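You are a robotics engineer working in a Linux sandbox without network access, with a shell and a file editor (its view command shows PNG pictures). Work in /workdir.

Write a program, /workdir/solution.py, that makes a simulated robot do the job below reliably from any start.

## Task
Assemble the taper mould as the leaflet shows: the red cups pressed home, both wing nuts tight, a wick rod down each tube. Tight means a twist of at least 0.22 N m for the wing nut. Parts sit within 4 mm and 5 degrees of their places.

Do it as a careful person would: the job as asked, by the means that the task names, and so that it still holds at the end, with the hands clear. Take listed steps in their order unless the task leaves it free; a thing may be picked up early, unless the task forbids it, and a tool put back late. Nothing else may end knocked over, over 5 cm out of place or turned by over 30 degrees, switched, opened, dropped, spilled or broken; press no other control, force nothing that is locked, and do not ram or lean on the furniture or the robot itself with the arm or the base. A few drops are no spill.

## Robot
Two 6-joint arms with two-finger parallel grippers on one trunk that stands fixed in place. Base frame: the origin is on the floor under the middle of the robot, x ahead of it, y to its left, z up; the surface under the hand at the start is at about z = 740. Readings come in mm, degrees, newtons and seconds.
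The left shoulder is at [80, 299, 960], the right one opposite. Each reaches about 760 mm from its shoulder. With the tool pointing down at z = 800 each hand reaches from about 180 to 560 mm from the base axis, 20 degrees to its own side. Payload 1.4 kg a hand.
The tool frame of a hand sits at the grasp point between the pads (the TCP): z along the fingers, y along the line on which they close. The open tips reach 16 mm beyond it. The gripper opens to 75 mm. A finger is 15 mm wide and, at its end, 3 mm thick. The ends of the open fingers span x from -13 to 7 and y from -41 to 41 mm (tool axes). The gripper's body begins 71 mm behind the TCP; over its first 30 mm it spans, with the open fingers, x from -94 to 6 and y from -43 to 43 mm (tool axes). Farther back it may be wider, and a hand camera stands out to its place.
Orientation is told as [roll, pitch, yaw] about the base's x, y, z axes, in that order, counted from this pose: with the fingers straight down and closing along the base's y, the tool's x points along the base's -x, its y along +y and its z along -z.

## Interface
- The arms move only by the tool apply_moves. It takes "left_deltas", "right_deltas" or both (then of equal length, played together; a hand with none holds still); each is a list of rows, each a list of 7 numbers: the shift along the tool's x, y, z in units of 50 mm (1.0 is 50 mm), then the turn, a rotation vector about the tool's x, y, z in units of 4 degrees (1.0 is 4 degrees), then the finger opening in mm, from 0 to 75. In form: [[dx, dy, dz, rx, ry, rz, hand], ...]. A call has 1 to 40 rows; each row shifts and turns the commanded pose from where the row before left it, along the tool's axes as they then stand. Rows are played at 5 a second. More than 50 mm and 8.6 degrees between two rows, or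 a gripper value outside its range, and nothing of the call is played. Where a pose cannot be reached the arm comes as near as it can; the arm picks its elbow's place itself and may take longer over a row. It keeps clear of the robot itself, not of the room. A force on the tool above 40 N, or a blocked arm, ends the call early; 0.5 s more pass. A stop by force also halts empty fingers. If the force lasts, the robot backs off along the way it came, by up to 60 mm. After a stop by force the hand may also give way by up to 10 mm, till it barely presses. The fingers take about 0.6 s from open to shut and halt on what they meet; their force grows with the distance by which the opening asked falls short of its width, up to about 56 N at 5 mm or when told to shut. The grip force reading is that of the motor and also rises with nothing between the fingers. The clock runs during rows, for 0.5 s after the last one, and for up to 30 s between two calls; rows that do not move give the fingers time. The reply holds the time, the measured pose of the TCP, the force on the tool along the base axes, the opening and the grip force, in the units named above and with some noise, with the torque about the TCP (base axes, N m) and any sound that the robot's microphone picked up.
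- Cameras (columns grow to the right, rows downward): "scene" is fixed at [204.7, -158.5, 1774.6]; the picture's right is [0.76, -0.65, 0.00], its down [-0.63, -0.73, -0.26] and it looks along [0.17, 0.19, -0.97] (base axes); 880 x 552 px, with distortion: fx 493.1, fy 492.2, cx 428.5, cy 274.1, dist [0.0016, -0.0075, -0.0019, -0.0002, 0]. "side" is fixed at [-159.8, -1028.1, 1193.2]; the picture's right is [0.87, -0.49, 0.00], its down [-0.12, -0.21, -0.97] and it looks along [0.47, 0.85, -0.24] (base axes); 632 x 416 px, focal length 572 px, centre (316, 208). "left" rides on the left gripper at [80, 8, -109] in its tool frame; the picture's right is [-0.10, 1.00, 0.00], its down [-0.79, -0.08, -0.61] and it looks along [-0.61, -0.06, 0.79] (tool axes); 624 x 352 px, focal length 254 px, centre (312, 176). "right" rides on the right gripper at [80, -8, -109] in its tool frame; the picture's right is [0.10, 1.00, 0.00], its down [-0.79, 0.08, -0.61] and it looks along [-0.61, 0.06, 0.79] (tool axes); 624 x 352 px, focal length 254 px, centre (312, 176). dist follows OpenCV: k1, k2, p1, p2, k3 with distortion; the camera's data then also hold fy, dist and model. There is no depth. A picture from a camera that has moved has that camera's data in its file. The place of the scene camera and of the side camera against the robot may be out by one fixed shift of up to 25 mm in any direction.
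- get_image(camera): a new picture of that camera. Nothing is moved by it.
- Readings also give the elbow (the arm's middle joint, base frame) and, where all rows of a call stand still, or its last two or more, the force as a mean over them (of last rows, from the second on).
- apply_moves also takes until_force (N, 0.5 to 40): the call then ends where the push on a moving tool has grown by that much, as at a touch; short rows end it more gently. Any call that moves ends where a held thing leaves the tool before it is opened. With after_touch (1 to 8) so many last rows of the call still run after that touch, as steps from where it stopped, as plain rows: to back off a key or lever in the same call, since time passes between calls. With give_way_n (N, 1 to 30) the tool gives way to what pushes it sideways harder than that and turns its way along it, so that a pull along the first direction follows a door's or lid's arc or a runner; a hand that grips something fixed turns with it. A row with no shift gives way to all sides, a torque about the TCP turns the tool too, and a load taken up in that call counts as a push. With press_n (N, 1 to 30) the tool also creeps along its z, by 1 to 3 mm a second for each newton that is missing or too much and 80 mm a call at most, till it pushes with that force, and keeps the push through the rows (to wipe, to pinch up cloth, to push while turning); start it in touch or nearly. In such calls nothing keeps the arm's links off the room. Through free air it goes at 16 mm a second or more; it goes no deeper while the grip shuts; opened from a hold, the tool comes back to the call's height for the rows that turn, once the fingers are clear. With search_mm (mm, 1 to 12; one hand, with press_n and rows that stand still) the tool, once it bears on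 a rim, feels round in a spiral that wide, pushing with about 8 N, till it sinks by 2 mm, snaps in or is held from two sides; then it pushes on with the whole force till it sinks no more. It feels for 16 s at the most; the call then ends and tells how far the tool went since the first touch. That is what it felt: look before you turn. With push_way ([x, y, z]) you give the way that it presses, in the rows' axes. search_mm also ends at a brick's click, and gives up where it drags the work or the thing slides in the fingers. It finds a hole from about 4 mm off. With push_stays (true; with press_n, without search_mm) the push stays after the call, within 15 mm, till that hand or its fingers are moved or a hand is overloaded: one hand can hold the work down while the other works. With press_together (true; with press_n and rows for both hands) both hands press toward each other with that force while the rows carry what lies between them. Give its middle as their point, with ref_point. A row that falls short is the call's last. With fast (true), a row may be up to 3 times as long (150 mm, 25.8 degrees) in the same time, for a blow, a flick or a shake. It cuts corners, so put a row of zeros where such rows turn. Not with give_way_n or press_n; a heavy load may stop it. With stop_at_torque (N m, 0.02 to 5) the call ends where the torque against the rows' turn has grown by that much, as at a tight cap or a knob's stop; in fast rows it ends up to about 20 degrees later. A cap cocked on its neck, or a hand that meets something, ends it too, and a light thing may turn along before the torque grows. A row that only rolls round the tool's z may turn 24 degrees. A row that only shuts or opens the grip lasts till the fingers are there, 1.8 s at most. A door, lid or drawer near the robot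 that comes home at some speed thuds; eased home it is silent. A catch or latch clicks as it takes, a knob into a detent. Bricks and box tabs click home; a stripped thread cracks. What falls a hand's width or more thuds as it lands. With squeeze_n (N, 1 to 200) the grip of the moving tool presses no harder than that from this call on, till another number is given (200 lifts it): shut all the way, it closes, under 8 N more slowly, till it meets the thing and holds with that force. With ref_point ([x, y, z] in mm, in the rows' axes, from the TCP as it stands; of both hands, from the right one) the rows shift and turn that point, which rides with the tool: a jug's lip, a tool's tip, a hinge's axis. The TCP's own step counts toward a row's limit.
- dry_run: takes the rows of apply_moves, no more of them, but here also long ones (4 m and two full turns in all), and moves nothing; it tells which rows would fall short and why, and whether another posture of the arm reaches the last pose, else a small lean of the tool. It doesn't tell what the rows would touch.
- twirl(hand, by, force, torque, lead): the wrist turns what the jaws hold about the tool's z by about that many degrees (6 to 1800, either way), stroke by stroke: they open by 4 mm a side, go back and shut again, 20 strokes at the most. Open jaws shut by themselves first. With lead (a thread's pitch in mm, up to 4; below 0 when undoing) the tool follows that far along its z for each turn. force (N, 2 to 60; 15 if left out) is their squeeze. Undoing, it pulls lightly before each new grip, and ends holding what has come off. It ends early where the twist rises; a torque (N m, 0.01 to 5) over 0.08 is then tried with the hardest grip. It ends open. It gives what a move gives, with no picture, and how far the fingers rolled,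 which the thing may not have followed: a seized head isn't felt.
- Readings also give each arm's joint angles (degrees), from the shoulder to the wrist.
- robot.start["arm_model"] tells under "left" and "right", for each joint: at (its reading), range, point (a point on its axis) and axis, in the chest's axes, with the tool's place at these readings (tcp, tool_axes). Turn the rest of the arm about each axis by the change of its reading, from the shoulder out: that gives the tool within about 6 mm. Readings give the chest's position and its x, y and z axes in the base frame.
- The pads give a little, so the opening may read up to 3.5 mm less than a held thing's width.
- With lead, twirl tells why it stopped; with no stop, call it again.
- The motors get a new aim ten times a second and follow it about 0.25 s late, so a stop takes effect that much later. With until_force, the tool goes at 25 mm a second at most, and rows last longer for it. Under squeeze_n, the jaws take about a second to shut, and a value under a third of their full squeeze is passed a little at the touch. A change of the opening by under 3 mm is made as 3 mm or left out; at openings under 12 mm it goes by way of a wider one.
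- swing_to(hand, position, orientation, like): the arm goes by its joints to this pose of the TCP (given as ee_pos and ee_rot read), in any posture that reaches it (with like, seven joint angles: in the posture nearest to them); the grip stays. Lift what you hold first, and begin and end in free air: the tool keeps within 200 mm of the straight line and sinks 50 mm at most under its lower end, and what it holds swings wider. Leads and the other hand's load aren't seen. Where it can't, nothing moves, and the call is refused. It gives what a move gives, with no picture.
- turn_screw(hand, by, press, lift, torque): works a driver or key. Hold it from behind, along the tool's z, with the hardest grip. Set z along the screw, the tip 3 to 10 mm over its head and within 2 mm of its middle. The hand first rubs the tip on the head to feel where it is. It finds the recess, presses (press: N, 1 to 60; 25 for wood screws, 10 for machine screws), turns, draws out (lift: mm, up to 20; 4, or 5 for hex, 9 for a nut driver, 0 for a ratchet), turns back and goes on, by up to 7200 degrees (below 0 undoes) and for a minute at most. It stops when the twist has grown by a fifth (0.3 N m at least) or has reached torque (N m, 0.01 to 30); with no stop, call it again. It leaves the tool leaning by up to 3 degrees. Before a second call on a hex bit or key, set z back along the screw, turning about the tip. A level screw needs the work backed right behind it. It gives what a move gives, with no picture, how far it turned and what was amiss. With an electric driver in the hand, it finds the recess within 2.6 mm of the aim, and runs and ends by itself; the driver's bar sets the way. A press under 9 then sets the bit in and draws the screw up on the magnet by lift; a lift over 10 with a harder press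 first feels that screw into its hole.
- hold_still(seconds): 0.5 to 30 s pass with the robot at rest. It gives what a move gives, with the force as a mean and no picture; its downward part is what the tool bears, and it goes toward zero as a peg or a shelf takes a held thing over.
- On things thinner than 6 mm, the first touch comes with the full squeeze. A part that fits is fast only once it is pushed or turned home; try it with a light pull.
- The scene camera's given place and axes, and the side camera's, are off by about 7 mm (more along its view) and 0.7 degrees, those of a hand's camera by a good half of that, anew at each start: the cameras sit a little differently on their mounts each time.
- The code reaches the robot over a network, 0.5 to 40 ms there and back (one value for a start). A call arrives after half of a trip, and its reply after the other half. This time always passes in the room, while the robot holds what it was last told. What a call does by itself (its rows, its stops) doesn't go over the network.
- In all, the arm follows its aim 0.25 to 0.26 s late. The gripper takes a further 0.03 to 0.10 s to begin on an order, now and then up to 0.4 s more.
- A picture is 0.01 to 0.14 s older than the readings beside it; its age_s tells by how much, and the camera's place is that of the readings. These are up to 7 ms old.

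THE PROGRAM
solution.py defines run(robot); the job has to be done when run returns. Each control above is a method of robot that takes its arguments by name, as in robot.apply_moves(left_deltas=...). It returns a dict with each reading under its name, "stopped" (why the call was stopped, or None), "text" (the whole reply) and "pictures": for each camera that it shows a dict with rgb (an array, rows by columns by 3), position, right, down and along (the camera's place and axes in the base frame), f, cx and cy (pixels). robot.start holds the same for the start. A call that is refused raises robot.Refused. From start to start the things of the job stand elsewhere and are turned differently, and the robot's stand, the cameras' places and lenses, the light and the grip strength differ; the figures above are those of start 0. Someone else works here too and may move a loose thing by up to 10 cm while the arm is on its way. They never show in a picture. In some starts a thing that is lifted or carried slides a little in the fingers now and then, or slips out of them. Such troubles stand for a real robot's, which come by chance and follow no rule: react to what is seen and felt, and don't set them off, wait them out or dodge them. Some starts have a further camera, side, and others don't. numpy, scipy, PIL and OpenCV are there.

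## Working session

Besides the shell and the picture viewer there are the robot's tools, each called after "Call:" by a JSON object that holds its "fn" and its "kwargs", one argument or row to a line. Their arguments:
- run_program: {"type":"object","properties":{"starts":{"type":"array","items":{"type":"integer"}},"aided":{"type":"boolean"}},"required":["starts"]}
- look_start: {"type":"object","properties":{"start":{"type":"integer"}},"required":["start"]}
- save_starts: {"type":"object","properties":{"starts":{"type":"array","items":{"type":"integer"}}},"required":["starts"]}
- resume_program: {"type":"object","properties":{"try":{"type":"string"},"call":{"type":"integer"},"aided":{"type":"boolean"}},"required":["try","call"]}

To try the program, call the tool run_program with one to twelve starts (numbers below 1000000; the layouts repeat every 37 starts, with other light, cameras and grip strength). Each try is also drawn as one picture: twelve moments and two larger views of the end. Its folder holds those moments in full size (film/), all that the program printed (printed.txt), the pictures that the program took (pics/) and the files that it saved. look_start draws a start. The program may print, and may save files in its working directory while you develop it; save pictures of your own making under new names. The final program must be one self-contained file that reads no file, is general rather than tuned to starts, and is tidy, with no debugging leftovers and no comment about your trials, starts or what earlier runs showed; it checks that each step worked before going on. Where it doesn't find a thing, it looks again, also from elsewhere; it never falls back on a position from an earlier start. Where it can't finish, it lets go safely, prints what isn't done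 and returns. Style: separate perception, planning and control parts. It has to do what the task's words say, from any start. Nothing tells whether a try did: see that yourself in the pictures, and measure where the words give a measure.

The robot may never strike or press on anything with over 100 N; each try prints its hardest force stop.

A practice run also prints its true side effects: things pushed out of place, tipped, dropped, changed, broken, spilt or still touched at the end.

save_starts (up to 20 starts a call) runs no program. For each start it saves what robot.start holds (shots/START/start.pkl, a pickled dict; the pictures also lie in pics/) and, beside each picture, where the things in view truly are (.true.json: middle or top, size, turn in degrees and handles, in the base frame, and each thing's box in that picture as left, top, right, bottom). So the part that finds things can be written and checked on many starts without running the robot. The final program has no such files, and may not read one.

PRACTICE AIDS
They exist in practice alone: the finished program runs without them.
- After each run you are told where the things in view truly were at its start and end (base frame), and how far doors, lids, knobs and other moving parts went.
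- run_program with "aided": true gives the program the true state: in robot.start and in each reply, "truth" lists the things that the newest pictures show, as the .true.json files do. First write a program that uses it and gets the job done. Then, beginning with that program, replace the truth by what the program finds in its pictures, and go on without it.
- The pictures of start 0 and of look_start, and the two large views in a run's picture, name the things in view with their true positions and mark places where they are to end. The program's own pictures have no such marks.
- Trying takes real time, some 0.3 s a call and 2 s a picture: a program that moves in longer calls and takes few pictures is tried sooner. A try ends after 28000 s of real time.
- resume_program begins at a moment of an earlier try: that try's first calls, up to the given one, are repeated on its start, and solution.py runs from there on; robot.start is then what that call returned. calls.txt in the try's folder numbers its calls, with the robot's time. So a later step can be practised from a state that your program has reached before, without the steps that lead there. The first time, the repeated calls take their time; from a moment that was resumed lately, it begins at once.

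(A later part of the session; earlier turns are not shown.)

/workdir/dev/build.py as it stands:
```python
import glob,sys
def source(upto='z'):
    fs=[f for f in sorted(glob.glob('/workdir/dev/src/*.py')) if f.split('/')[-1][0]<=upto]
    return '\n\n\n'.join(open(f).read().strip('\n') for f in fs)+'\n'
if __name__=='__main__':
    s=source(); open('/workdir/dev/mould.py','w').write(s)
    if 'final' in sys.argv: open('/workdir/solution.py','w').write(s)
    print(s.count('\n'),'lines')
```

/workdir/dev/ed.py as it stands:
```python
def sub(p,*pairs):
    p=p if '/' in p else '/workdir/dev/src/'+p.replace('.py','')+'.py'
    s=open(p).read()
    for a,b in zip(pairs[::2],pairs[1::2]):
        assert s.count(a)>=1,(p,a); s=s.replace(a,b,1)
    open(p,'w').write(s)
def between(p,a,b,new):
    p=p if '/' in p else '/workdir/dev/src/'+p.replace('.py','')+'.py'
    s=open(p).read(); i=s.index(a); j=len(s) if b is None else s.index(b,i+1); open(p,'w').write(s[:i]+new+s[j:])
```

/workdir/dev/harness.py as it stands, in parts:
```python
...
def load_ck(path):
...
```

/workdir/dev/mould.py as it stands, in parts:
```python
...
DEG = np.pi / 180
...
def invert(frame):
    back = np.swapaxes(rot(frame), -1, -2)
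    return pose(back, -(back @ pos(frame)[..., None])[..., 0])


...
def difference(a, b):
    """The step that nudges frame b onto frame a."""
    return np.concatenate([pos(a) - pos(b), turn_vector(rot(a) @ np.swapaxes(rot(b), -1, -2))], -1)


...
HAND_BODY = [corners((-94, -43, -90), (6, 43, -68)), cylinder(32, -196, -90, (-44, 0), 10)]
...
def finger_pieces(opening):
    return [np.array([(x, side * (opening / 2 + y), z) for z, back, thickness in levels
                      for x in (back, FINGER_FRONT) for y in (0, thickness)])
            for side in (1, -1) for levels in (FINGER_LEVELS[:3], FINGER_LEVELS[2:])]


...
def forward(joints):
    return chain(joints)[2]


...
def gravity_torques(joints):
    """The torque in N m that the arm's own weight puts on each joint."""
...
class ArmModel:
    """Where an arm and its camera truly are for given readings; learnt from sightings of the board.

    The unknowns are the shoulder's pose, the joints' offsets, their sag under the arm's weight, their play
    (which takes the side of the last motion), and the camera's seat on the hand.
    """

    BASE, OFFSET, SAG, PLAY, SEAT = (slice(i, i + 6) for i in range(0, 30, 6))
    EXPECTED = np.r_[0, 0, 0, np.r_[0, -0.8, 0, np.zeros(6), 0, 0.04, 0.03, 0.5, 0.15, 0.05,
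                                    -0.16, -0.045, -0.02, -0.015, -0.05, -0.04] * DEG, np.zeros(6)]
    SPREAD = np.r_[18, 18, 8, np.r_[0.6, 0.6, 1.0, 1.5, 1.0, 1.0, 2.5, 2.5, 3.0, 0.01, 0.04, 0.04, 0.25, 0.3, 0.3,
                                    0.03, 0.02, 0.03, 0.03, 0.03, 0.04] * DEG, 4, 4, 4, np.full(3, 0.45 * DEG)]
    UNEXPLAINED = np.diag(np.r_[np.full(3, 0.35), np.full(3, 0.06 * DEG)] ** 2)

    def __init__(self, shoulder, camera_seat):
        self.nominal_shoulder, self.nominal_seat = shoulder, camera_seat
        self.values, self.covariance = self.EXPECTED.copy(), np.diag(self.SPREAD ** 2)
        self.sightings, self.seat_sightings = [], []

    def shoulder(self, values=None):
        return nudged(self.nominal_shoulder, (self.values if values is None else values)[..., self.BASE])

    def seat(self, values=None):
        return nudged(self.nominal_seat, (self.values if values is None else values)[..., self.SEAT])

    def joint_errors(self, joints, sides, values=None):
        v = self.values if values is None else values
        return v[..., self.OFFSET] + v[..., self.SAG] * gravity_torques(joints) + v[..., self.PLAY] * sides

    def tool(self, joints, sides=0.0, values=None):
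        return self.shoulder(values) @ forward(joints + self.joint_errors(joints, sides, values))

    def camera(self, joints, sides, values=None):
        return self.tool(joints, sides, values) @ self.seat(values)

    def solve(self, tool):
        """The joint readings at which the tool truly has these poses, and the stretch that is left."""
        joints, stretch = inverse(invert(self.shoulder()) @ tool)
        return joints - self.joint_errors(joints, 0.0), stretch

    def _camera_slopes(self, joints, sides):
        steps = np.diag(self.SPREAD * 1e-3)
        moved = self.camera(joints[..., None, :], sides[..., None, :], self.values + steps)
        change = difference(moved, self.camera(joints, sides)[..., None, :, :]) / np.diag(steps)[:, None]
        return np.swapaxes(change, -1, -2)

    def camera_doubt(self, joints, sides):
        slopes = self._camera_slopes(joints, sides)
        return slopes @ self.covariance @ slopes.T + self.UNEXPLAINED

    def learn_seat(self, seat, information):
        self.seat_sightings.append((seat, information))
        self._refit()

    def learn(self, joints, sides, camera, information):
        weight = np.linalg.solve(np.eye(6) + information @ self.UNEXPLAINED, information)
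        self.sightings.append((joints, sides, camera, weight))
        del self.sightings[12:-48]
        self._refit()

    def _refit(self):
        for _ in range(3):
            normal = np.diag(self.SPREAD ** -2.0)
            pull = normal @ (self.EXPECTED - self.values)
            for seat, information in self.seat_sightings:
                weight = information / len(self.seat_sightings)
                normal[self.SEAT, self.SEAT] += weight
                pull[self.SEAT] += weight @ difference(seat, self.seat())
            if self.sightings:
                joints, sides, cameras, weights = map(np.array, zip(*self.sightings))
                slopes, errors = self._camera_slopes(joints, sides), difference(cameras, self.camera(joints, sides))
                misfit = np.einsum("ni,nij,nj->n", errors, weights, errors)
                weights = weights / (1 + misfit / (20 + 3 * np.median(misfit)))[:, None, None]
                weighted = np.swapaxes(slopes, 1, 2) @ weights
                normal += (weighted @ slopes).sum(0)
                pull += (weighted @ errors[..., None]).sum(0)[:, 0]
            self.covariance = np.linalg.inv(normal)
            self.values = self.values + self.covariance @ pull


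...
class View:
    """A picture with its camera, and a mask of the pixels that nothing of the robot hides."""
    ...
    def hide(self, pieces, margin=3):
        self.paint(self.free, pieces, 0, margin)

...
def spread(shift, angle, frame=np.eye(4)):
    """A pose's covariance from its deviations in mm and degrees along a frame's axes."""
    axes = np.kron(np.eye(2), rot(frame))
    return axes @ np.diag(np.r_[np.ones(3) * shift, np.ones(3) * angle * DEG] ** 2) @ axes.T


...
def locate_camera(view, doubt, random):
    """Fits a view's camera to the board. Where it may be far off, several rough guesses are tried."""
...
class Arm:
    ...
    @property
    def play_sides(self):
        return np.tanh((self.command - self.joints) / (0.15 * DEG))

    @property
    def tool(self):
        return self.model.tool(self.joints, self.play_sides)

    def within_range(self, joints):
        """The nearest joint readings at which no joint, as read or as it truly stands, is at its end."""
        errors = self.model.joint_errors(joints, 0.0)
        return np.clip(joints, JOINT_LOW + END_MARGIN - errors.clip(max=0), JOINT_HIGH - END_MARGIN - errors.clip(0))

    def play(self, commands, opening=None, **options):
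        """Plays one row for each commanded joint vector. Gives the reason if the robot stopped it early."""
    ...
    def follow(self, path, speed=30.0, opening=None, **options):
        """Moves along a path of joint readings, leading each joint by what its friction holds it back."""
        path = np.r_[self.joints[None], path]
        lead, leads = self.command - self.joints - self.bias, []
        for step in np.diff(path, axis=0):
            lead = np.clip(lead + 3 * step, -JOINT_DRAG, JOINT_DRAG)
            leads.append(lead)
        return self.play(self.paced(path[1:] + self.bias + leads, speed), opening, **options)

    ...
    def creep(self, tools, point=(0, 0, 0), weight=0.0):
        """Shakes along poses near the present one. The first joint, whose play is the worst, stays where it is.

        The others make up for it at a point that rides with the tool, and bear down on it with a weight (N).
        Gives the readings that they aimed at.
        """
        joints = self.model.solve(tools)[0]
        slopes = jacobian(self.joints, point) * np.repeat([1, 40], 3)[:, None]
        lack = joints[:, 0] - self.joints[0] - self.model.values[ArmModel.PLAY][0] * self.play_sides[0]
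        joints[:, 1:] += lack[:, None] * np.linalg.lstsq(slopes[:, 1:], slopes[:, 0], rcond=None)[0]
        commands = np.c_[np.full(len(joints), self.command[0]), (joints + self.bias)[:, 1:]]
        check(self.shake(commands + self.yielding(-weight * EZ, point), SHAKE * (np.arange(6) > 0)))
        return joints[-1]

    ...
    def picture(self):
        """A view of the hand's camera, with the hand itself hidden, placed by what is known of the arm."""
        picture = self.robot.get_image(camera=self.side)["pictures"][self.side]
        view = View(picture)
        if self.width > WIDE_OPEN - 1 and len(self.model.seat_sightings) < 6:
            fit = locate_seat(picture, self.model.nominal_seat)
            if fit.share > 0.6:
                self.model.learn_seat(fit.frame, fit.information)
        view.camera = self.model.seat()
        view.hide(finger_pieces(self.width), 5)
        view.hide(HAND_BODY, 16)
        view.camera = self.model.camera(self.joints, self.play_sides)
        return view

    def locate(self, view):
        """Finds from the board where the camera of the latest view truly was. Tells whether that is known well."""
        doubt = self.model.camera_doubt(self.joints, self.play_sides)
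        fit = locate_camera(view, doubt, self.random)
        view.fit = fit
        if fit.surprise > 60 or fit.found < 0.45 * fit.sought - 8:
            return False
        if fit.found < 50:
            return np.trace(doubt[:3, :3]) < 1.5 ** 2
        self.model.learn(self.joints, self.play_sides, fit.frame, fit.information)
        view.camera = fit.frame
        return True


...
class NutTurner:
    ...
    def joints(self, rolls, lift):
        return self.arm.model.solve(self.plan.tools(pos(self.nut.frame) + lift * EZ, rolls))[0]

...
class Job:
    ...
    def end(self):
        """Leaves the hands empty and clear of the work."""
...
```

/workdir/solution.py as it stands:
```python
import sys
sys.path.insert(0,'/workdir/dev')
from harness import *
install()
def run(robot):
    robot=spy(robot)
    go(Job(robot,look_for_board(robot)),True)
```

View /workdir/tmp/a.png

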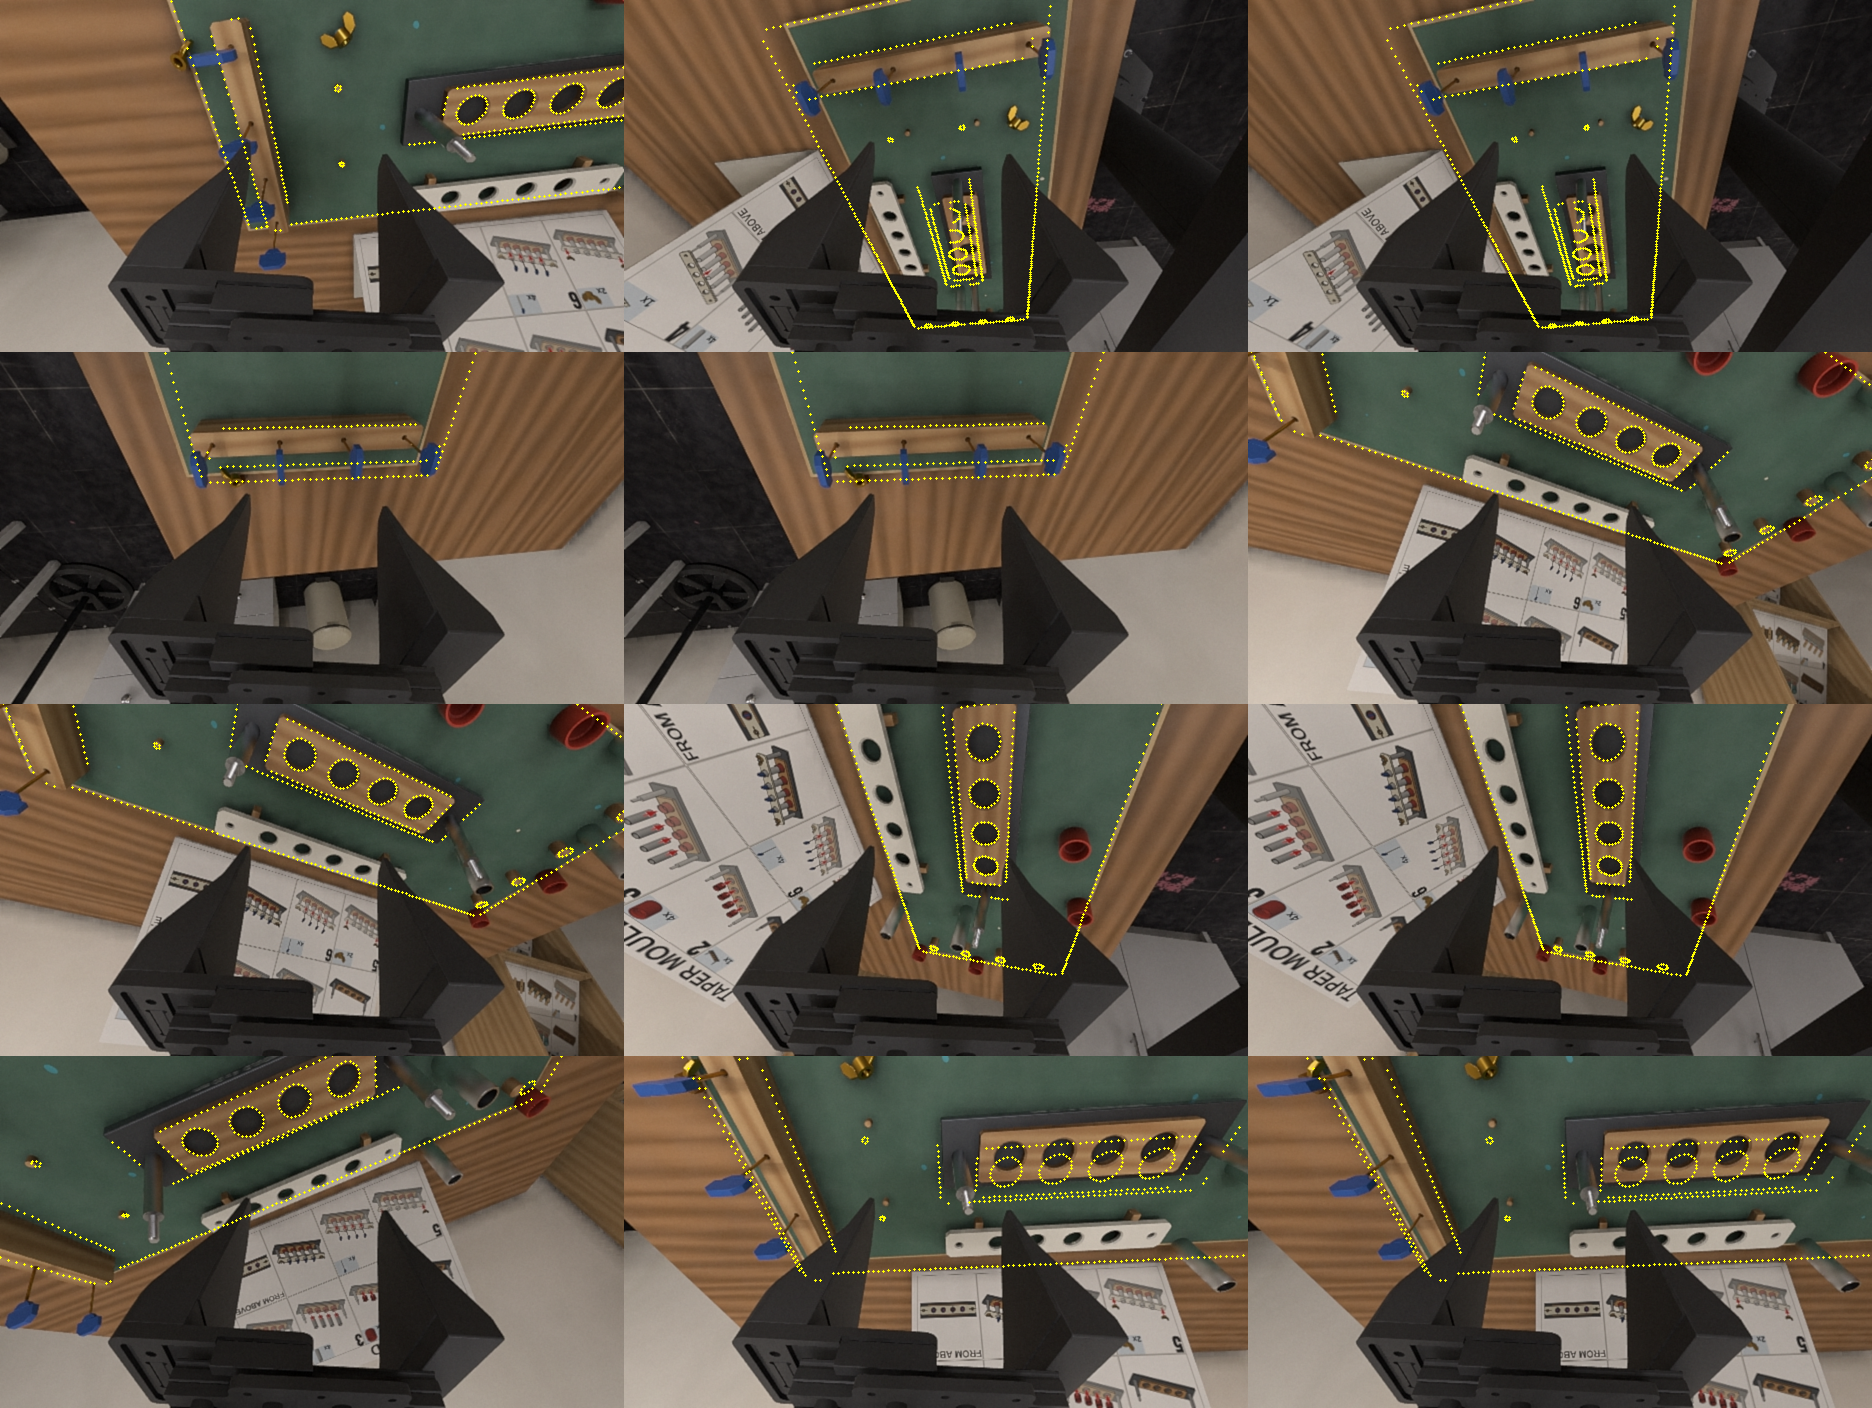

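```bash
cd /workdir/dev; cat > t48.py <<'EOF'
"""independent camera fits: t48.py RUN side ck n"""
import sys,json,glob
from harness import *
run,side,ck,N=sys.argv[1],sys.argv[2],sys.argv[3],int(sys.argv[4])
R=f'/workdir/runs/{run}'
job,c,base=load_ck(f'{R}/ck/{ck}.pkl')
arm=job.hands[side].arm
rec=[r for r in pickle.load(open(f'{R}/rec.pkl','rb')) if r[2]==side]
calls=[l.split() for l in open(f'{R}/calls.txt') if l[0].isdigit()]
gets=[int(l[0]) for l in calls if l[3]=='get_image']
pics=sorted([f for f in glob.glob(f'{R}/pics/*.png') if not f.split('/')[-1].startswith('000')],key=lambda f:int(f.split('/')[-1].split('_')[0]))
def load(f):
    p=json.load(open(f[:-3]+'json')); p['rgb']=cv2.imread(f)[...,::-1].copy(); return p
class Fake:
    def get_image(s,camera): return {'pictures':{camera:s.pic}}
arm.robot=Fake()
n=0; S=[]
U=[1,1,1,DEG,DEG,DEG]
for g,f in zip(gets,pics):
    if g<=c or side not in f.split('/')[-1]: continue
    r=[r for r in rec if r[0]<=g][-1]
    arm.command,arm.joints,arm.width=r[3],r[4],r[8]
    arm.robot.pic=load(f)
    view=arm.picture(); start=view.camera
    doubt=arm.model.camera_doubt(arm.joints,arm.play_sides)
    fit=locate_camera(view,doubt*3,arm.random)
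    print(g,f.split('/')[-1],fit.found,fit.sought,round(fit.surprise),'d',difference(fit.frame,start)/U,'q',arm.joints/DEG,'lag',(arm.command-arm.joints)/DEG)
    if fit.share>0.6: S.append((arm.joints,arm.play_sides,fit.frame,fit.information))
    n+=1
    if n>=N: break
for s in S: arm.model.learn(*s)
for _ in range(3): arm.model._refit()
print('z',(arm.model.values-ArmModel.EXPECTED)/ArmModel.SPREAD)
for s in S: print(difference(s[2],arm.model.camera(s[0],s[1]))/U)
EOF
OMP_NUM_THREADS=1 python3 t48.py 028_start123 right 20 16
```

```text
23 029_right.png 289 332 8 d [-2.5  1.1 -3.4  4.7 13.1  1.6] q [-12.1  38.3 -45.2  -2.6  -0.1  -1.3] lag [ 0.4  0.2  0.1 10.  -0.5  0.8]
25 032_right.png 402 419 5 d [  6.9   0.4 -22.    3.6   9.8   1.7] q [-10.3  32.4 -42.1  -3.4  -2.4  82.7] lag [ 0.2 -1.3  1.  -0.6 -0.2  0.6]
27 034_right.png 397 418 5 d [  6.7   0.4 -22.1   3.5   9.8   1.7] q [-10.3  32.4 -42.1  -3.4  -2.4  82.7] lag [ 0.1 -1.3  1.  -0.6 -0.2  0.6]
30 038_right.png 123 137 5 d [ 0.7  7.7 -9.8  5.1  9.   2.2] q [-22.4  28.2 -33.4 -13.   -1.3 -75. ] lag [-0.3 -0.8  0.4 -0.4  0.1 -0.6]
32 040_right.png 123 137 5 d [  0.2   8.3 -10.    5.    8.9   2.2] q [-22.5  28.2 -33.4 -13.   -1.3 -75. ] lag [-0.2 -0.8  0.4 -0.4  0.1 -0.6]
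35 044_right.png 355 415 5 d [  3.2 -16.9  -1.   -1.4  10.7   2.2] q [ 17.6  27.6 -33.1 -17.4  -2.6  -1.2] lag [ 0.3 -0.9  0.5 -0.6  0.1  0.5]
37 046_right.png 353 415 5 d [  3.3 -16.9  -1.1  -1.5  10.6   2.2] q [ 17.6  27.5 -33.  -17.4  -2.5  -1.2] lag [ 0.4 -0.9  0.4 -0.6  0.   0.5]
40 050_right.png 331 348 5 d [ 10.7 -14.1 -15.7  -2.4  10.4   2.2] q [ 22.2  22.5 -21.7 -29.   -3.7  53.6] lag [ 0.3 -0.8  0.4 -0.2 -0.1  0.5]
42 052_right.png 329 348 5 d [ 10.8 -14.1 -15.6  -2.5  10.4   2.3] q [ 22.2  22.5 -21.7 -29.   -3.7  53.5] lag [ 0.3 -0.8  0.4 -0.2 -0.1  0.6]
45 056_right.png 310 363 5 d [  1.6 -17.7 -10.2  -2.9  10.1   2.6] q [ 21.2  12.3  -4.  -46.4   0.4 -46.1] lag [-0.2 -0.8  0.7 -0.7  0.3 -0.5]
47 058_right.png 367 403 5 d [ 2.2 -8.2  6.6  1.3 10.6  1.8] q [  2.9  31.7 -31.4 -13.2  -1.8 -13.8] lag [-0.3  0.6 -0.2  0.2 -0.4  0.3]
49 060_right.png 367 403 5 d [ 2.  -8.1  6.5  1.3 10.6  1.9] q [  2.9  31.7 -31.4 -13.2  -1.8 -13.9] lag [-0.3  0.6 -0.2  0.2 -0.4  0.3]
52 064_right.png 233 275 6 d [ 10.2 -23.3   7.5  -3.9  10.4   1.7] q [ 33.9  35.  -19.  -27.   -1.   -2.4] lag [ 0.5  0.1  0.3 -0.3  0.2  0.3]
54 066_right.png 181 228 6 d [  9.5 -23.8   8.2  -3.9  10.2   1.7] q [ 34.1  38.7 -14.4 -36.   -1.6  -2.9] lag [ 0.3  0.6  0.5 -0.3 -0.4 -0.3]
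56 068_right.png 180 228 6 d [  9.4 -23.7   8.   -3.9  10.2   1.7] q [ 34.1  38.7 -14.3 -36.   -1.6  -2.9] lag [ 0.3  0.6  0.5 -0.3 -0.4 -0.3]
67 082_right.png 90 216 2 d [ -4.6 -39.3 -15.7  -4.    2.1   2.3] q [ 47.9  46.3 -38.9 -18.7  -1.2 -24.6] lag [ 0.3  1.1 -1.1  0.6 -0.4 -0.5]
z [ 1.7 -0.2 -1.3 -0.2  1.5 -0.1 -0.2 -1.2  1.4  4.   0.9  0.6  0.  -0.1 -0.2 -2.7  0.4  0.1 -1.3 -2.1  1.5 -0.2  0.6 -0.2 -0.  -0.6  0.3  0.3  0.4 -0.4]
[ -6.5   2.3 -10.9   0.6   3.1  -0. ]
[-4.   0.2 -1.7 -0.1 -0.5 -0.1]
[-4.2  0.2 -1.7 -0.1 -0.5 -0.1]
[-1.4 -0.2 -1.1 -0.1 -0.2  0.1]
[-2.   0.3 -1.4 -0.2 -0.3  0.1]
[-0.5 -0.3 -0.8  0.1 -0.   0.1]
[-0.4 -0.2 -0.9  0.  -0.   0.1]
[-0.5  0.7 -0.1  0.1 -0.1 -0. ]
[-0.4  0.7 -0.   0.1 -0.1  0. ]
[ 1.1  1.   1.5 -0.1  0.2  0.1]
[-0.1  0.3  0.3 -0.  -0.1 -0. ]
[-0.2  0.4  0.2 -0.  -0.1  0. ]
[ 0.6 -0.5  0.3 -0.1  0.2  0.1]
[ 0.5 -0.7  0.9 -0.   0.1 -0.1]
[ 0.5 -0.6  0.8 -0.   0.1 -0.1]
```

```bash
cd /workdir/dev; cat > t49.py <<'EOF'
import sys,glob
from harness import *
Z=[];seen=set()
for R in sorted(glob.glob('/workdir/runs/02[4-8]*'),reverse=True):
    s=R.split('start')[1]
    if s in seen: continue
    seen.add(s)
    cks=sorted(glob.glob(R+'/ck/*.pkl'),key=lambda f:int(f.split('/')[-1][:-4]))
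    if not cks: continue
    try: job,c,b=load_ck(cks[-1])
    except Exception as e: print(R,e); continue
    for side,h in job.hands.items():
        v=h.arm.model.values; Z.append(v)
        print(s,side[0],v[:3],v[3:6]/DEG,'off',v[6:12]/DEG,'sag',(v[13:17]/DEG*100).round().astype(int))
Z=np.array(Z); np.set_printoptions(precision=2)
print(((Z-ArmModel.EXPECTED)/ArmModel.SPREAD).mean(0)); print(((Z-ArmModel.EXPECTED)/ArmModel.SPREAD).std(0))
EOF
OMP_NUM_THREADS=1 python3 t49.py
```

```text
139 l [-18.2   4.3  -3.2] [-0.1 -0.8 -0.2] off [-0.5  0.2 -0.7 -1.6  0.9  0.5] sag [ 5  3 46 62]
139 r [-19.5   5.1  -0.2] [ 0.  -1.3 -0.1] off [-0.3  0.4  0.4 -2.4  0.3  1.4] sag [ 6  1 35 99]
138 l [ 8.7  1.8 -1. ] [ 0.1 -0.9 -0. ] off [-0.1  0.3  0.4  0.9 -0.4  2.4] sag [ 4  3 32 74]
138 r [ 6.2  2.1 -1. ] [-0.  -0.5  0.2] off [ 0.4 -0.2  0.5  0.7 -2.2  2.4] sag [ 4  2 46 52]
137 l [ -3.  -26.4  -1.6] [-0.1 -1.1 -0. ] off [-0.1  0.7 -0.3  0.7  1.8  3. ] sag [ 3  6 31 71]
137 r [  8.9 -26.4  -3.4] [ 0.1 -0.7  0.3] off [ 0.7 -0.3  0.4  2.2 -1.5  0.7] sag [ 6  1 43 77]
134 l [  7.3 -11.8  -0.1] [-0.1 -0.5 -0.2] off [-0.4 -0.4  0.6 -1.9  0.8  1.7] sag [ 5  2 37 72]
134 r [ 5.3 -9.9 -1.7] [ 0.  -1.5 -0. ] off [-0.1  0.6  0.3 -0.8 -0.8  2.6] sag [ 4  3 43 41]
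133 l [-17.8  -6.8  -1. ] [-0.1 -1.4  0. ] off [ 0.1  0.8  0.1 -0.8  1.3  0.2] sag [ 4  3 31 72]
133 r [-20.3  -3.7  -0. ] [ 0.  -1.3  0.2] off [ 0.5  0.2  0.4 -2.6 -1.2 -0.4] sag [ 7  2 38 75]
131 l [16.9 -4.2 -0.9] [-0.  -1.   0.1] off [ 0.2  0.5  0.1 -0.3 -0.  -4.5] sag [ 3  3 36 61]
131 r [21.1 -4.  -2.7] [ 0.1 -0.4 -0.1] off [-0.1 -0.2 -0.2  0.8  0.6 -5.3] sag [ 4  1 30 70]
130 l [-18.9  -3.8  -3.6] [-0.  -0.7  0. ] off [ 0.1 -0.1 -0.2  0.4  0.6 -0.2] sag [ 5  3 43 72]
130 r [-24.6  -2.6  -0.2] [ 0.1 -0.9  0.1] off [ 0.3  0.1  0.3 -2.1 -0.7 -0.6] sag [ 5  0 47 62]
129 l [ 10.2 -28.3  -5. ] [-0.6 -0.8  0.4] off [ 0.8  0.1  0.1  3.8 -2.4  2.1] sag [ 4  4 38 69]
129 r [  7.7 -34.4  -2.1] [ 0.  -0.8  0.3] off [ 0.6  0.3 -0.1  1.8 -0.9 -1.7] sag [ 4  3 42 75]
128 l [-3.1 19.3 -2.9] [ 0.  -1.1  0. ] off [ 0.   0.4  0.3  1.9 -1.2 -3.1] sag [ 5  1 38 64]
128 r [-24.1  21.2  -1.1] [ 0.  -1.  -0.2] off [-0.4  0.2 -0.4 -2.   0.8  3.9] sag [ 6  4 37 34]
126 l [-7.1  1.7 -1.5] [ 0.  -1.2  0.2] off [ 0.5  0.4 -0.3 -3.3 -1.7  2. ] sag [ 5  6 33 46]
126 r [5.7 1.5 1.7] [-0.  -1.5  0.1] off [ 0.3  0.8  0.7 -2.4 -0.3  4.3] sag [  4   2  33 106]
123 l [-2.7 -1.1 -2.3] [-0.3 -1.1 -0.1] off [-0.1  0.5  0.3  1.5  0.3 -2.7] sag [ 4  3 42 14]
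123 r [20.7 22.  -9.8] [ 2.3  0.1 -0.8] off [-1.8  1.7 -1.5 11.6  0.1  4.3] sag [  8   0 -13  36]
120 l [ 9.1 14.5 -2.1] [ 0.1 -1.3 -0. ] off [-0.   0.6 -0.1  0.7 -0.5  6.5] sag [ 5  7 50 59]
120 r [-3.1  8.3  2.6] [ 0.1 -1.7  0.1] off [ 0.2  1.   0.9 -2.6 -1.2 -3.3] sag [ 5  0 34 38]
144 l [ 0.4 -7.9 -1.4] [-0.2 -1.  -0.1] off [-0.2  0.5 -0.1 -0.3  2.5 -3.3] sag [ 4  5 35 65]
144 r [11.9 -1.8 -2. ] [-0.2 -1.3  0.1] off [ 0.3  0.5  0.3  1.3 -0.7  0.3] sag [ 4  5 42 79]
143 l [14.2 15.7 -3.9] [-0.2 -0.9  0.2] off [ 0.5  0.2 -0.1  2.5 -0.6  3.2] sag [ 6  3 41 74]
143 r [21.1 14.  -2. ] [ 0.1 -1.1  0.1] off [ 0.3  0.8 -0.   3.2 -0.5 -0.7] sag [ 3  6 36 93]
136 l [-18.7  12.8  -0.9] [-0.  -1.  -0.2] off [-0.4  0.4 -0.3 -3.3  0.8  0.4] sag [ 5  6 44 71]
136 r [ 2.2 13.8 -4.4] [-0.  -0.6 -0.2] off [-0.3 -0.3 -0.   2.7  0.3 -1.3] sag [ 6  2 44 58]
135 l [23.1  3.8  0.2] [ 0.  -0.3  0.2] off [ 0.4 -0.4  0.5 -0.1 -0.3  0.5] sag [ 4  5 52 58]
135 r [20.5  0.7 -1.3] [-0.2 -1.1  0. ] off [ 0.1  0.3 -0.1 -1.3  1.7  0.4] sag [ 5  5 45 59]
124 l [-27.9  11.2  -0.4] [ 0.  -0.6  0.1] off [ 0.3  0.   0.  -1.6  0.9  0.6] sag [ 4  5 33 75]
124 r [-11.2  12.2  -1.4] [ 0.  -0.7  0.1] off [ 0.1 -0.3  0.5  0.4  1.8  1.8] sag [ 5  3 42 76]
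119 l [28.4 -8.4 -5.3] [-0.1 -1.2  0. ] off [ 0.   0.3 -0.2  3.1 -1.2  0.3] sag [ 6  5 43 44]
119 r [ 19.1 -10.3  -2.4] [ 0.2 -1.   0.1] off [ 0.2  0.5 -0.   1.3 -1.7 -1.7] sag [ 3  4 36 66]
118 l [-14.2  -8.   -2.8] [-0.  -0.9 -0.1] off [-0.3  0.3 -0.   1.2  1.7 -0.7] sag [ 4  4 36 77]
118 r [-22.9  -7.8  -1.7] [ 0.  -0.6 -0.1] off [-0.2 -0.1 -0.1 -1.1  1.5 -0.6] sag [ 5  1 35 83]
116 l [-36.2   8.4   2.3] [-0.3 -0.  -0. ] off [-0.  -0.4  0.3 -2.7  1.7 -4.3] sag [ 6  3 61 19]
116 r [-21.8  13.8  -2.3] [ 0.2 -0.1  0.2] off [ 0.5 -0.7  0.1  0.8 -1.8 -2.7] sag [ 5  1 46 52]
114 l [-8.5 31.3 -0.4] [ 0.1 -0.5  0.1] off [ 0.2 -0.1 -0.1 -2.  -1.7  4.4] sag [ 5  4 33 80]
114 r [ 3.6 27.  -1.1] [-0.1 -1.2 -0. ] off [-0.1  0.4  0.4  0.7  0.1  1.2] sag [ 4  5 50 86]
113 l [-19.9  -6.7  -2.4] [ 0.1 -1.1  0.3] off [ 0.6  0.1  0.3  0.3 -1.8  1.4] sag [ 6  1 46 79]
113 r [-13. -13.  -3.] [ 0.1 -0.7  0.1] off [ 0.1 -0.  -0.1  1.2  0.5 -4.8] sag [ 5  4 46 79]
112 l [37.9  3.  -4.1] [-0.2 -0.8  0.1] off [ 0.2  0.3 -0.3  2.4 -1.  -1. ] sag [ 5  3 31 42]
112 r [44.2  1.8 -7.1] [-0.1 -1.  -0.1] off [-0.1  0.3 -0.4  4.5  0.5 -1.3] sag [ 5  1 61 39]
146 l [20.5  4.4 -3. ] [-0.1 -0.8  0. ] off [ 0.1  0.2  0.   2.1 -0.6  1.4] sag [ 4  5 41 58]
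146 r [13.9 -0.4 -1.9] [ 0.1 -0.9  0.1] off [ 0.1  0.2 -0.  -0.   0.3  0.2] sag [ 5  4 45 57]
145 l [-6.8 10.6 -2.5] [ 0.  -0.7 -0.1] off [-0.1 -0.1  0.   0.4 -0.7  2.2] sag [ 5  2 40 87]
145 r [ 1.7  9.9 -5.3] [ 0.2 -1.1  0. ] off [ 0.1  0.   0.1  3.5 -1.6 -0.2] sag [ 7  2 57 90]
127 l [27.7 -0.7 -5.2] [ 0.2 -1.2 -0.3] off [-0.7  0.4  0.2  3.7  1.8 -2.2] sag [ 5  0 37 56]
127 r [ 3.6  4.4 -1.2] [ 0. -1. -0.] off [-0.   0.3 -0.1 -1.5 -1.   0.7] sag [ 4  5 44 77]
122 l [ -7.9 -16.5  -0.1] [ 0.1 -1.2  0.2] off [ 0.3  0.5  0.5 -1.4 -1.1  1.3] sag [ 4  0 36 66]
122 r [  6.  -16.   -0.5] [ 0.2 -1.   0.2] off [ 0.4  0.3  0.6  1.  -1.5  0.8] sag [ 4  4 49 44]
117 l [17.2  7.3 -6.4] [ 0.  -1.5 -0.1] off [-0.3  0.7 -0.2  4.1 -0.8 -1. ] sag [ 5  7 33 41]
117 r [ 2.6  3.6 -3.3] [-0.1 -0.4 -0.1] off [-0.3 -0.3 -0.1  1.7 -0.1 -2.6] sag [ 5  2 39 73]
111 l [20.6 17.1 -1.2] [ 0.1 -0.7  0.3] off [ 0.6  0.  -0.  -1.  -1.5 -1.8] sag [ 4  3 32 63]
111 r [23.6 20.4  0. ] [ 0.  -0.6  0.2] off [ 0.5 -0.   0.1 -1.4 -1.9  0.7] sag [ 4  6 42 68]
[ 0.12  0.08 -0.26  0.05 -0.17  0.03  0.04  0.23  0.06  0.19 -0.09  0.05  0.    0.18  0.04 -0.41  1.65  0.08  0.38  0.08  0.33  0.08 -0.09 -0.16 -0.22  0.1   0.11 -0.03 -0.03 -0.11]
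[0.98 0.75 0.27 0.55 0.61 0.18 0.27 0.4  0.37 0.99 0.48 0.81 0.   0.24 0.46 0.4  0.61 0.05 0.59 0.53 0.29 0.43 0.46 0.36 0.88 0.6  0.76 0.58 0.59 0.48]
```

```bash
cd /workdir/dev; cat > t50.py <<'EOF'
import sys,json,glob
from harness import *
R='/workdir/runs/028_start123'
job,c,base=load_ck(f'{R}/ck/20.pkl')
def load(f):
    p=json.load(open(f[:-3]+'json')); p['rgb']=cv2.imread(f)[...,::-1].copy(); return p
U=[1,1,1,DEG,DEG,DEG]
for side in ('right','left'):
    pic=load(f'{R}/pics/000_{side}.png')
    v=View(pic,invert(job.board)); start=v.camera
    arm=job.hands[side].arm
    v.camera=arm.model.nominal_seat; v.hide(finger_pieces(75),5); v.hide(HAND_BODY,16); v.camera=start
    fit=locate_camera(v,spread(25,6),job.random)
    print(side,fit.found,fit.sought,difference(fit.frame,start)/U)
rec=[r for r in pickle.load(open(f'{R}/rec.pkl','rb')) if r[2]=='right']
for r in rec[:12]: print(r[0],r[1],'cmd',r[3]/DEG,'q',r[4]/DEG,'F',r[6],r[7]*10)
EOF
OMP_NUM_THREADS=1 python3 t50.py; sed -n 1,12p ../runs/028_start123/calls.txt
```

```text
right 294 336 [11.8  4.8  4.8  6.9  7.5  1.4]
left 298 337 [-8.3 10.6  1.3  1.1  0.9 -2.9]
5 8.2 cmd [-65.3 -10.7   0.6  -0.4   0.4  -0.4] q [-65.  -10.2   0.3  -0.2   0.8   0.3] F [1.1 0.  0.5] [0.6 0.2 0.3]
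22 44.6 cmd [-11.7  38.5 -45.1   7.4  -0.6  -0.5] q [-12.1  38.3 -45.2  -2.6  -0.1  -1.3] F [-2.7  0.8 -2.3] [-0.6 -3.3  0.2]
24 48.6 cmd [-10.1  31.1 -41.1  -4.   -2.5  83.3] q [-10.3  32.4 -42.1  -3.4  -2.4  82.7] F [ 2.2 -0.9  0.9] [ 0.   0.  -0.2]
26 49.6 cmd [-10.1  31.1 -41.1  -4.   -2.5  83.3] q [-10.3  32.4 -42.1  -3.4  -2.4  82.7] F [ 0.7 -1.1 -0.1] [ 0.1  0.1 -0.1]
28 50.6 cmd [-10.1  31.1 -41.1  -4.   -2.5  83.3] q [-10.3  32.4 -42.1  -3.4  -2.4  82.7] F [ 2.2 -1.   0.4] [ 0.  -0.5 -0.2]
29 56.5 cmd [-22.7  27.4 -33.  -13.4  -1.2 -75.6] q [-22.4  28.2 -33.4 -13.   -1.3 -75. ] F [2.  0.1 0. ] [ 0.1  0.3 -0.1]
31 57.6 cmd [-22.7  27.4 -33.  -13.4  -1.2 -75.6] q [-22.5  28.2 -33.4 -13.   -1.3 -75. ] F [ 1.1 -0.6 -0.1] [-0.1  0.1  0.3]
33 58.6 cmd [-22.7  27.4 -33.  -13.4  -1.2 -75.6] q [-22.5  28.2 -33.4 -13.   -1.3 -75. ] F [ 2.  -1.2  1. ] [ 0.  -0.2  0.2]
34 62.7 cmd [ 17.9  26.7 -32.6 -18.   -2.5  -0.7] q [ 17.6  27.6 -33.1 -17.4  -2.6  -1.2] F [0.6 0.1 0.7] [-0.1  0.3 -0.3]
36 64.0 cmd [ 17.9  26.7 -32.6 -18.   -2.5  -0.7] q [ 17.6  27.5 -33.  -17.4  -2.5  -1.2] F [1.9 0.6 0.5] [ 0.1  0.3 -0.1]
38 65.2 cmd [ 17.9  26.7 -32.6 -18.   -2.5  -0.7] q [ 17.6  27.5 -33.  -17.5  -2.5  -1.2] F [1.2 0.2 0.8] [ 0.  -0.1 -0.3]
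39 67.8 cmd [ 22.5  21.6 -21.4 -29.2  -3.8  54.1] q [ 22.2  22.5 -21.7 -29.   -3.7  53.6] F [1.4 1.3 0.3] [-0.2  0.6  0.2]
1 0.1 s get_image
2 1.0 s swing_to
3 1.7 s swing_to
4 5.5 s apply_moves
5 8.2 s apply_moves
6 8.2 s get_image
7 13.0 s apply_moves
8 13.1 s get_image
9 16.8 s apply_moves
10 16.8 s get_image
11 22.9 s apply_moves
12 23.0 s get_image
```

```bash
cd /workdir/dev; python3 - <<'EOF'
from ed import *
sub('c_kinematics','''    EXPECTED = np.r_[0, 0, 0, np.r_[0, -0.8, 0, np.zeros(6), 0, 0.04, 0.03, 0.5, 0.15, 0.05,''','''    EXPECTED = np.r_[0, 0, 0, np.r_[0, -0.9, 0, np.zeros(6), 0, 0.045, 0.03, 0.4, 0.65, 0.05,''',
'''1.5, 1.0, 1.0, 2.5, 2.5, 3.0, 0.01''','''1.5, 1.0, 1.0, 4.0, 3.0, 4.0, 0.01''',
'''    def joint_errors(self, joints, sides, values=None):
        v = self.values if values is None else values
        return v[..., self.OFFSET] + v[..., self.SAG] * gravity_torques(joints) + v[..., self.PLAY] * sides

    def tool(self, joints, sides=0.0, values=None):
        return self.shoulder(values) @ forward(joints + self.joint_errors(joints, sides, values))

    def camera(self, joints, sides, values=None):
        return self.tool(joints, sides, values) @ self.seat(values)
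''','''    def play(self, lags, values=None):
        return (self.values if values is None else values)[..., self.PLAY] * np.tanh(lags / (0.15 * DEG))

    def joint_errors(self, joints, lags=0.0, values=None):
        v = self.values if values is None else values
        return v[..., self.OFFSET] + v[..., self.SAG] * gravity_torques(joints) + self.play(lags, values)

    def tool(self, joints, lags=0.0, values=None):
        return self.shoulder(values) @ forward(joints + self.joint_errors(joints, lags, values))

    def camera(self, joints, lags, values=None):
        return self.tool(joints, lags, values) @ self.seat(values)
''','''self.joint_errors(joints, 0.0), stretch''','''self.joint_errors(joints), stretch''',
'''    (which takes the side of the last motion)''','''    (which takes the side on which they lag behind their command)''')
between('c_kinematics','    def _camera_slopes','    def learn_seat','''    def _camera_slopes(self, joints, lags):
        steps = np.diag(self.SPREAD * 1e-3)
        moved = self.camera(joints[..., None, :], lags[..., None, :], self.values + steps)
        change = difference(moved, self.camera(joints, lags)[..., None, :, :]) / np.diag(steps)[:, None]
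        return np.swapaxes(change, -1, -2)

    def _unexplained(self, joints, lags):
        """What the model leaves open; more where a joint is held back, as at its end."""
        strains = self._camera_slopes(joints, lags)[:, self.OFFSET] * 0.5 * np.maximum(abs(lags) - 3 * DEG, 0)
        return self.UNEXPLAINED + strains @ strains.T

    def camera_doubt(self, joints, lags):
        slopes = self._camera_slopes(joints, lags)
        return slopes @ self.covariance @ slopes.T + self._unexplained(joints, lags)

''')
sub('c_kinematics','''    def learn(self, joints, sides, camera, information):
        weight = np.linalg.solve(np.eye(6) + information @ self.UNEXPLAINED, information)
        self.sightings.append((joints, sides, camera, weight))''','''    def learn(self, joints, lags, camera, information):
        weight = np.linalg.solve(np.eye(6) + information @ self._unexplained(joints, lags), information)
        self.sightings.append((joints, lags, camera, weight))''',
'''joints, sides, cameras, weights = map''','''joints, lags, cameras, weights = map''',
'''self._camera_slopes(joints, sides), difference(cameras, self.camera(joints, sides))''','''self._camera_slopes(joints, lags), difference(cameras, self.camera(joints, lags))''')
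sub('m_arm','''    def play_sides(self):
        return np.tanh((self.command - self.joints) / (0.15 * DEG))
''','''    def lags(self):
        return self.command - self.joints
''','''return self.model.tool(self.joints, self.play_sides)''','''return self.model.tool(self.joints, self.lags)''',
'''errors = self.model.joint_errors(joints, 0.0)''','''errors = self.model.joint_errors(joints)''',
'''lead, leads = self.command - self.joints - self.bias, []''','''lead, leads = self.lags - self.bias, []''',
'''self.model.values[ArmModel.PLAY][0] * self.play_sides[0]''','''self.model.play(self.lags)[0]''',
'''view.camera = self.model.camera(self.joints, self.play_sides)''','''view.camera = self.model.camera(self.joints, self.lags)''')
between('m_arm','        doubt = self.model.camera_doubt',None,'''        doubt = self.model.camera_doubt(self.joints, self.lags)
        fit = view.fit = locate_camera(view, doubt, self.random)
        if fit.surprise > 60 or fit.found < 0.45 * fit.sought - 8:
            fit = view.fit = locate_camera(view, doubt + spread(12, 3), self.random)
            if fit.found < max(100, 0.65 * fit.sought):
                return False
        if fit.found < 50:
            return np.trace(doubt[:3, :3]) < 1.5 ** 2
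        self.model.learn(self.joints, self.lags, fit.frame, fit.information)
        view.camera = fit.frame
        return True
''')
EOF
grep -n "play_sides\|joint_errors\|sides" src/*.py | grep -v "^src/[ef]_" ; python3 build.py; sed -i 's/arm.play_sides/arm.lags/g' t47.py t48.py; sed -i "s/^arm=job.hands\[side\].arm/arm=job.hands[side].arm; arm.model=ArmModel(arm.model.nominal_shoulder,arm.model.nominal_seat)/" t47.py;  OMP_NUM_THREADS=1 python3 t47.py 028_start123 right 20 22 | grep -v "     z"
```

```text
src/b_shapes.py:6:def cylinder(radius, low, high, centre=(0, 0), sides=32):
src/b_shapes.py:7:    ring = radius * heading(np.arange(sides) * 2 * np.pi / sides) + (*centre, 0)
src/b_shapes.py:83:    coloured: float = 0.94  # the share of its width that shows its colour; a tube's sides mirror the table
src/b_shapes.py:138:HUB = np.r_[cylinder(8.4, -5.3, 0, sides=20)[:20], cylinder(7.2, 0, 6.3, sides=20)[20:]]
src/b_shapes.py:149:                                 cylinder(1.5, -103.3, -14, sides=8)], unit([EY, (1, 0, 0.14)]), grain=2.0, stout=2)
src/c_kinematics.py:112:    def joint_errors(self, joints, lags=0.0, values=None):
src/c_kinematics.py:117:        return self.shoulder(values) @ forward(joints + self.joint_errors(joints, lags, values))
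src/c_kinematics.py:125:        return joints - self.joint_errors(joints), stretch
src/g_workspace.py:65:        """Drops the parts that a new view belies, and adds those that it shows besides."""
src/g_workspace.py:116:        """Keeps the three views that tell most: close ones, and those from other sides."""
src/h_clearance.py:55:    points, axes, tool = chain(joints + model.joint_errors(joints, 0.0))
src/h_clearance.py:66:    both = np.stack([joints, joints + model.joint_errors(joints, 0.0)])
src/i_plans.py:83:    sides = (np.asarray(openings)[..., None] / 2 + 3) * np.array([-1, -0.5, 0.5, 1])
src/i_plans.py:84:    points = (carry(tools, FINGER_PAD)[..., None, :, :] + sides[..., None, None] * tools[..., None, None, :3, 1])
src/i_plans.py:364:    def plan_taking(self, parts, sides=SIDES):
src/i_plans.py:373:                            for side in sides if len(grips.costs)]
src/m_arm.py:66:        errors = self.model.joint_errors(joints)
2823 lines
263 263
23 029_right.png True 290 332 11 d [-2.4  1.1 -3.6  4.7 13.2  1.6] doubt [23.  22.8 14.3  3.2  5.5  4.4]
25 032_right.png True 406 420 2 d [-10.6   0.8  11.9   0.3   1.5  -0.1] doubt [7.  1.6 1.7 0.6 2.7 0.1]
27 034_right.png True 376 413 33 d [-0.8 -1.1  2.1  0.2  0.1  0.1] doubt [0.9 0.6 0.6 0.1 0.1 0.1]
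30 038_right.png True 109 137 6 d [-0.7  1.4  1.2  0.  -0.   0.2] doubt [1.8 1.1 1.1 0.3 0.3 0.1]
32 040_right.png True 110 137 3 d [-0.6  1.1  0.4 -0.1 -0.1  0.1] doubt [1.3 0.9 0.8 0.2 0.2 0.1]
35 044_right.png True 354 415 31 d [10.5 -5.7 -1.7 -0.1  0.3  0.3] doubt [2.8 1.4 1.4 0.3 0.2 0.1]
37 046_right.png True 351 415 5 d [ 0.6 -0.8  0.3 -0.1  0.   0.1] doubt [0.7 0.6 0.6 0.1 0.1 0.1]
40 050_right.png True 332 349 3 d [ 0.7 -0.   0.4  0.   0.   0.1] doubt [0.7 0.5 0.5 0.1 0.1 0.1]
42 052_right.png True 329 349 3 d [ 0.5 -0.   0.3  0.   0.   0.1] doubt [0.5 0.5 0.5 0.1 0.1 0.1]
45 056_right.png True 311 363 17 d [ 0.6  0.3  0.5 -0.2  0.1  0.3] doubt [0.7 0.6 0.6 0.1 0.1 0.1]
47 058_right.png True 352 391 35 d [-0.2  0.4  2.8 -0.  -0.2  0. ] doubt [0.5 0.4 0.5 0.1 0.1 0.1]
49 060_right.png True 353 392 18 d [-0.3  0.3  1.8 -0.  -0.   0.1] doubt [0.5 0.4 0.5 0.1 0.1 0.1]
52 064_right.png True 217 276 24 d [-0.7 -2.5  0.6 -0.1  0.2 -0.1] doubt [0.7 0.5 0.5 0.1 0.1 0.1]
54 066_right.png True 154 231 26 d [ 0.6 -1.8  0.9 -0.  -0.  -0.1] doubt [0.6 0.5 0.5 0.1 0.1 0.1]
56 068_right.png True 179 231 23 d [ 0.6 -1.7  0.7  0.  -0.  -0.1] doubt [0.5 0.5 0.4 0.1 0.1 0.1]
67 082_right.png True 192 242 16 d [-0.4 -0.9 -0.9 -0.1  0.3 -0. ] doubt [0.6 0.4 0.5 0.1 0.1 0.1]
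69 084_right.png True 195 242 8 d [-0.1 -0.8 -0.3 -0.1  0.2 -0. ] doubt [0.5 0.4 0.5 0.1 0.1 0.1]
72 088_right.png True 130 169 7 d [ 0.3 -0.8  0.  -0.   0.1 -0.1] doubt [0.4 0.4 0.4 0.1 0.1 0.1]
74 090_right.png True 120 163 9 d [ 0.4 -0.7 -0.2  0.   0.1 -0.1] doubt [0.4 0.4 0.4 0.1 0.1 0.1]
79 096_right.png True 118 164 3 d [ 0.1 -0.6  0.1 -0.   0.   0. ] doubt [0.4 0.4 0.4 0.1 0.1 0.1]
81 098_right.png True 106 175 15 d [ 1.2 -0.8  0.2  0.   0.  -0.1] doubt [0.4 0.4 0.4 0.1 0.1 0.1]
85 103_right.png True 195 240 1 d [-9.  -3.1 -0.6  0.2 -0.5 -0. ] doubt [0.4 0.4 0.5 0.1 0.1 0.1]
[array([-0.1, -2.4,  0.9,  0.2,  0.2, -0.2]), array([-0.1, -2.4,  0.9,  0.2,  0.3, -0.2]), array([-0.1, -2.4,  0.8,  0.2,  0.3, -0.1]), array([ 0. , -2.4,  0.9,  0.2,  0.2, -0.1]), array([ 0. , -2.3,  0.9,  0.2,  0.2, -0.1]), array([-0.1, -2.4,  0.9,  0.1,  0.3, -0.1])]
```

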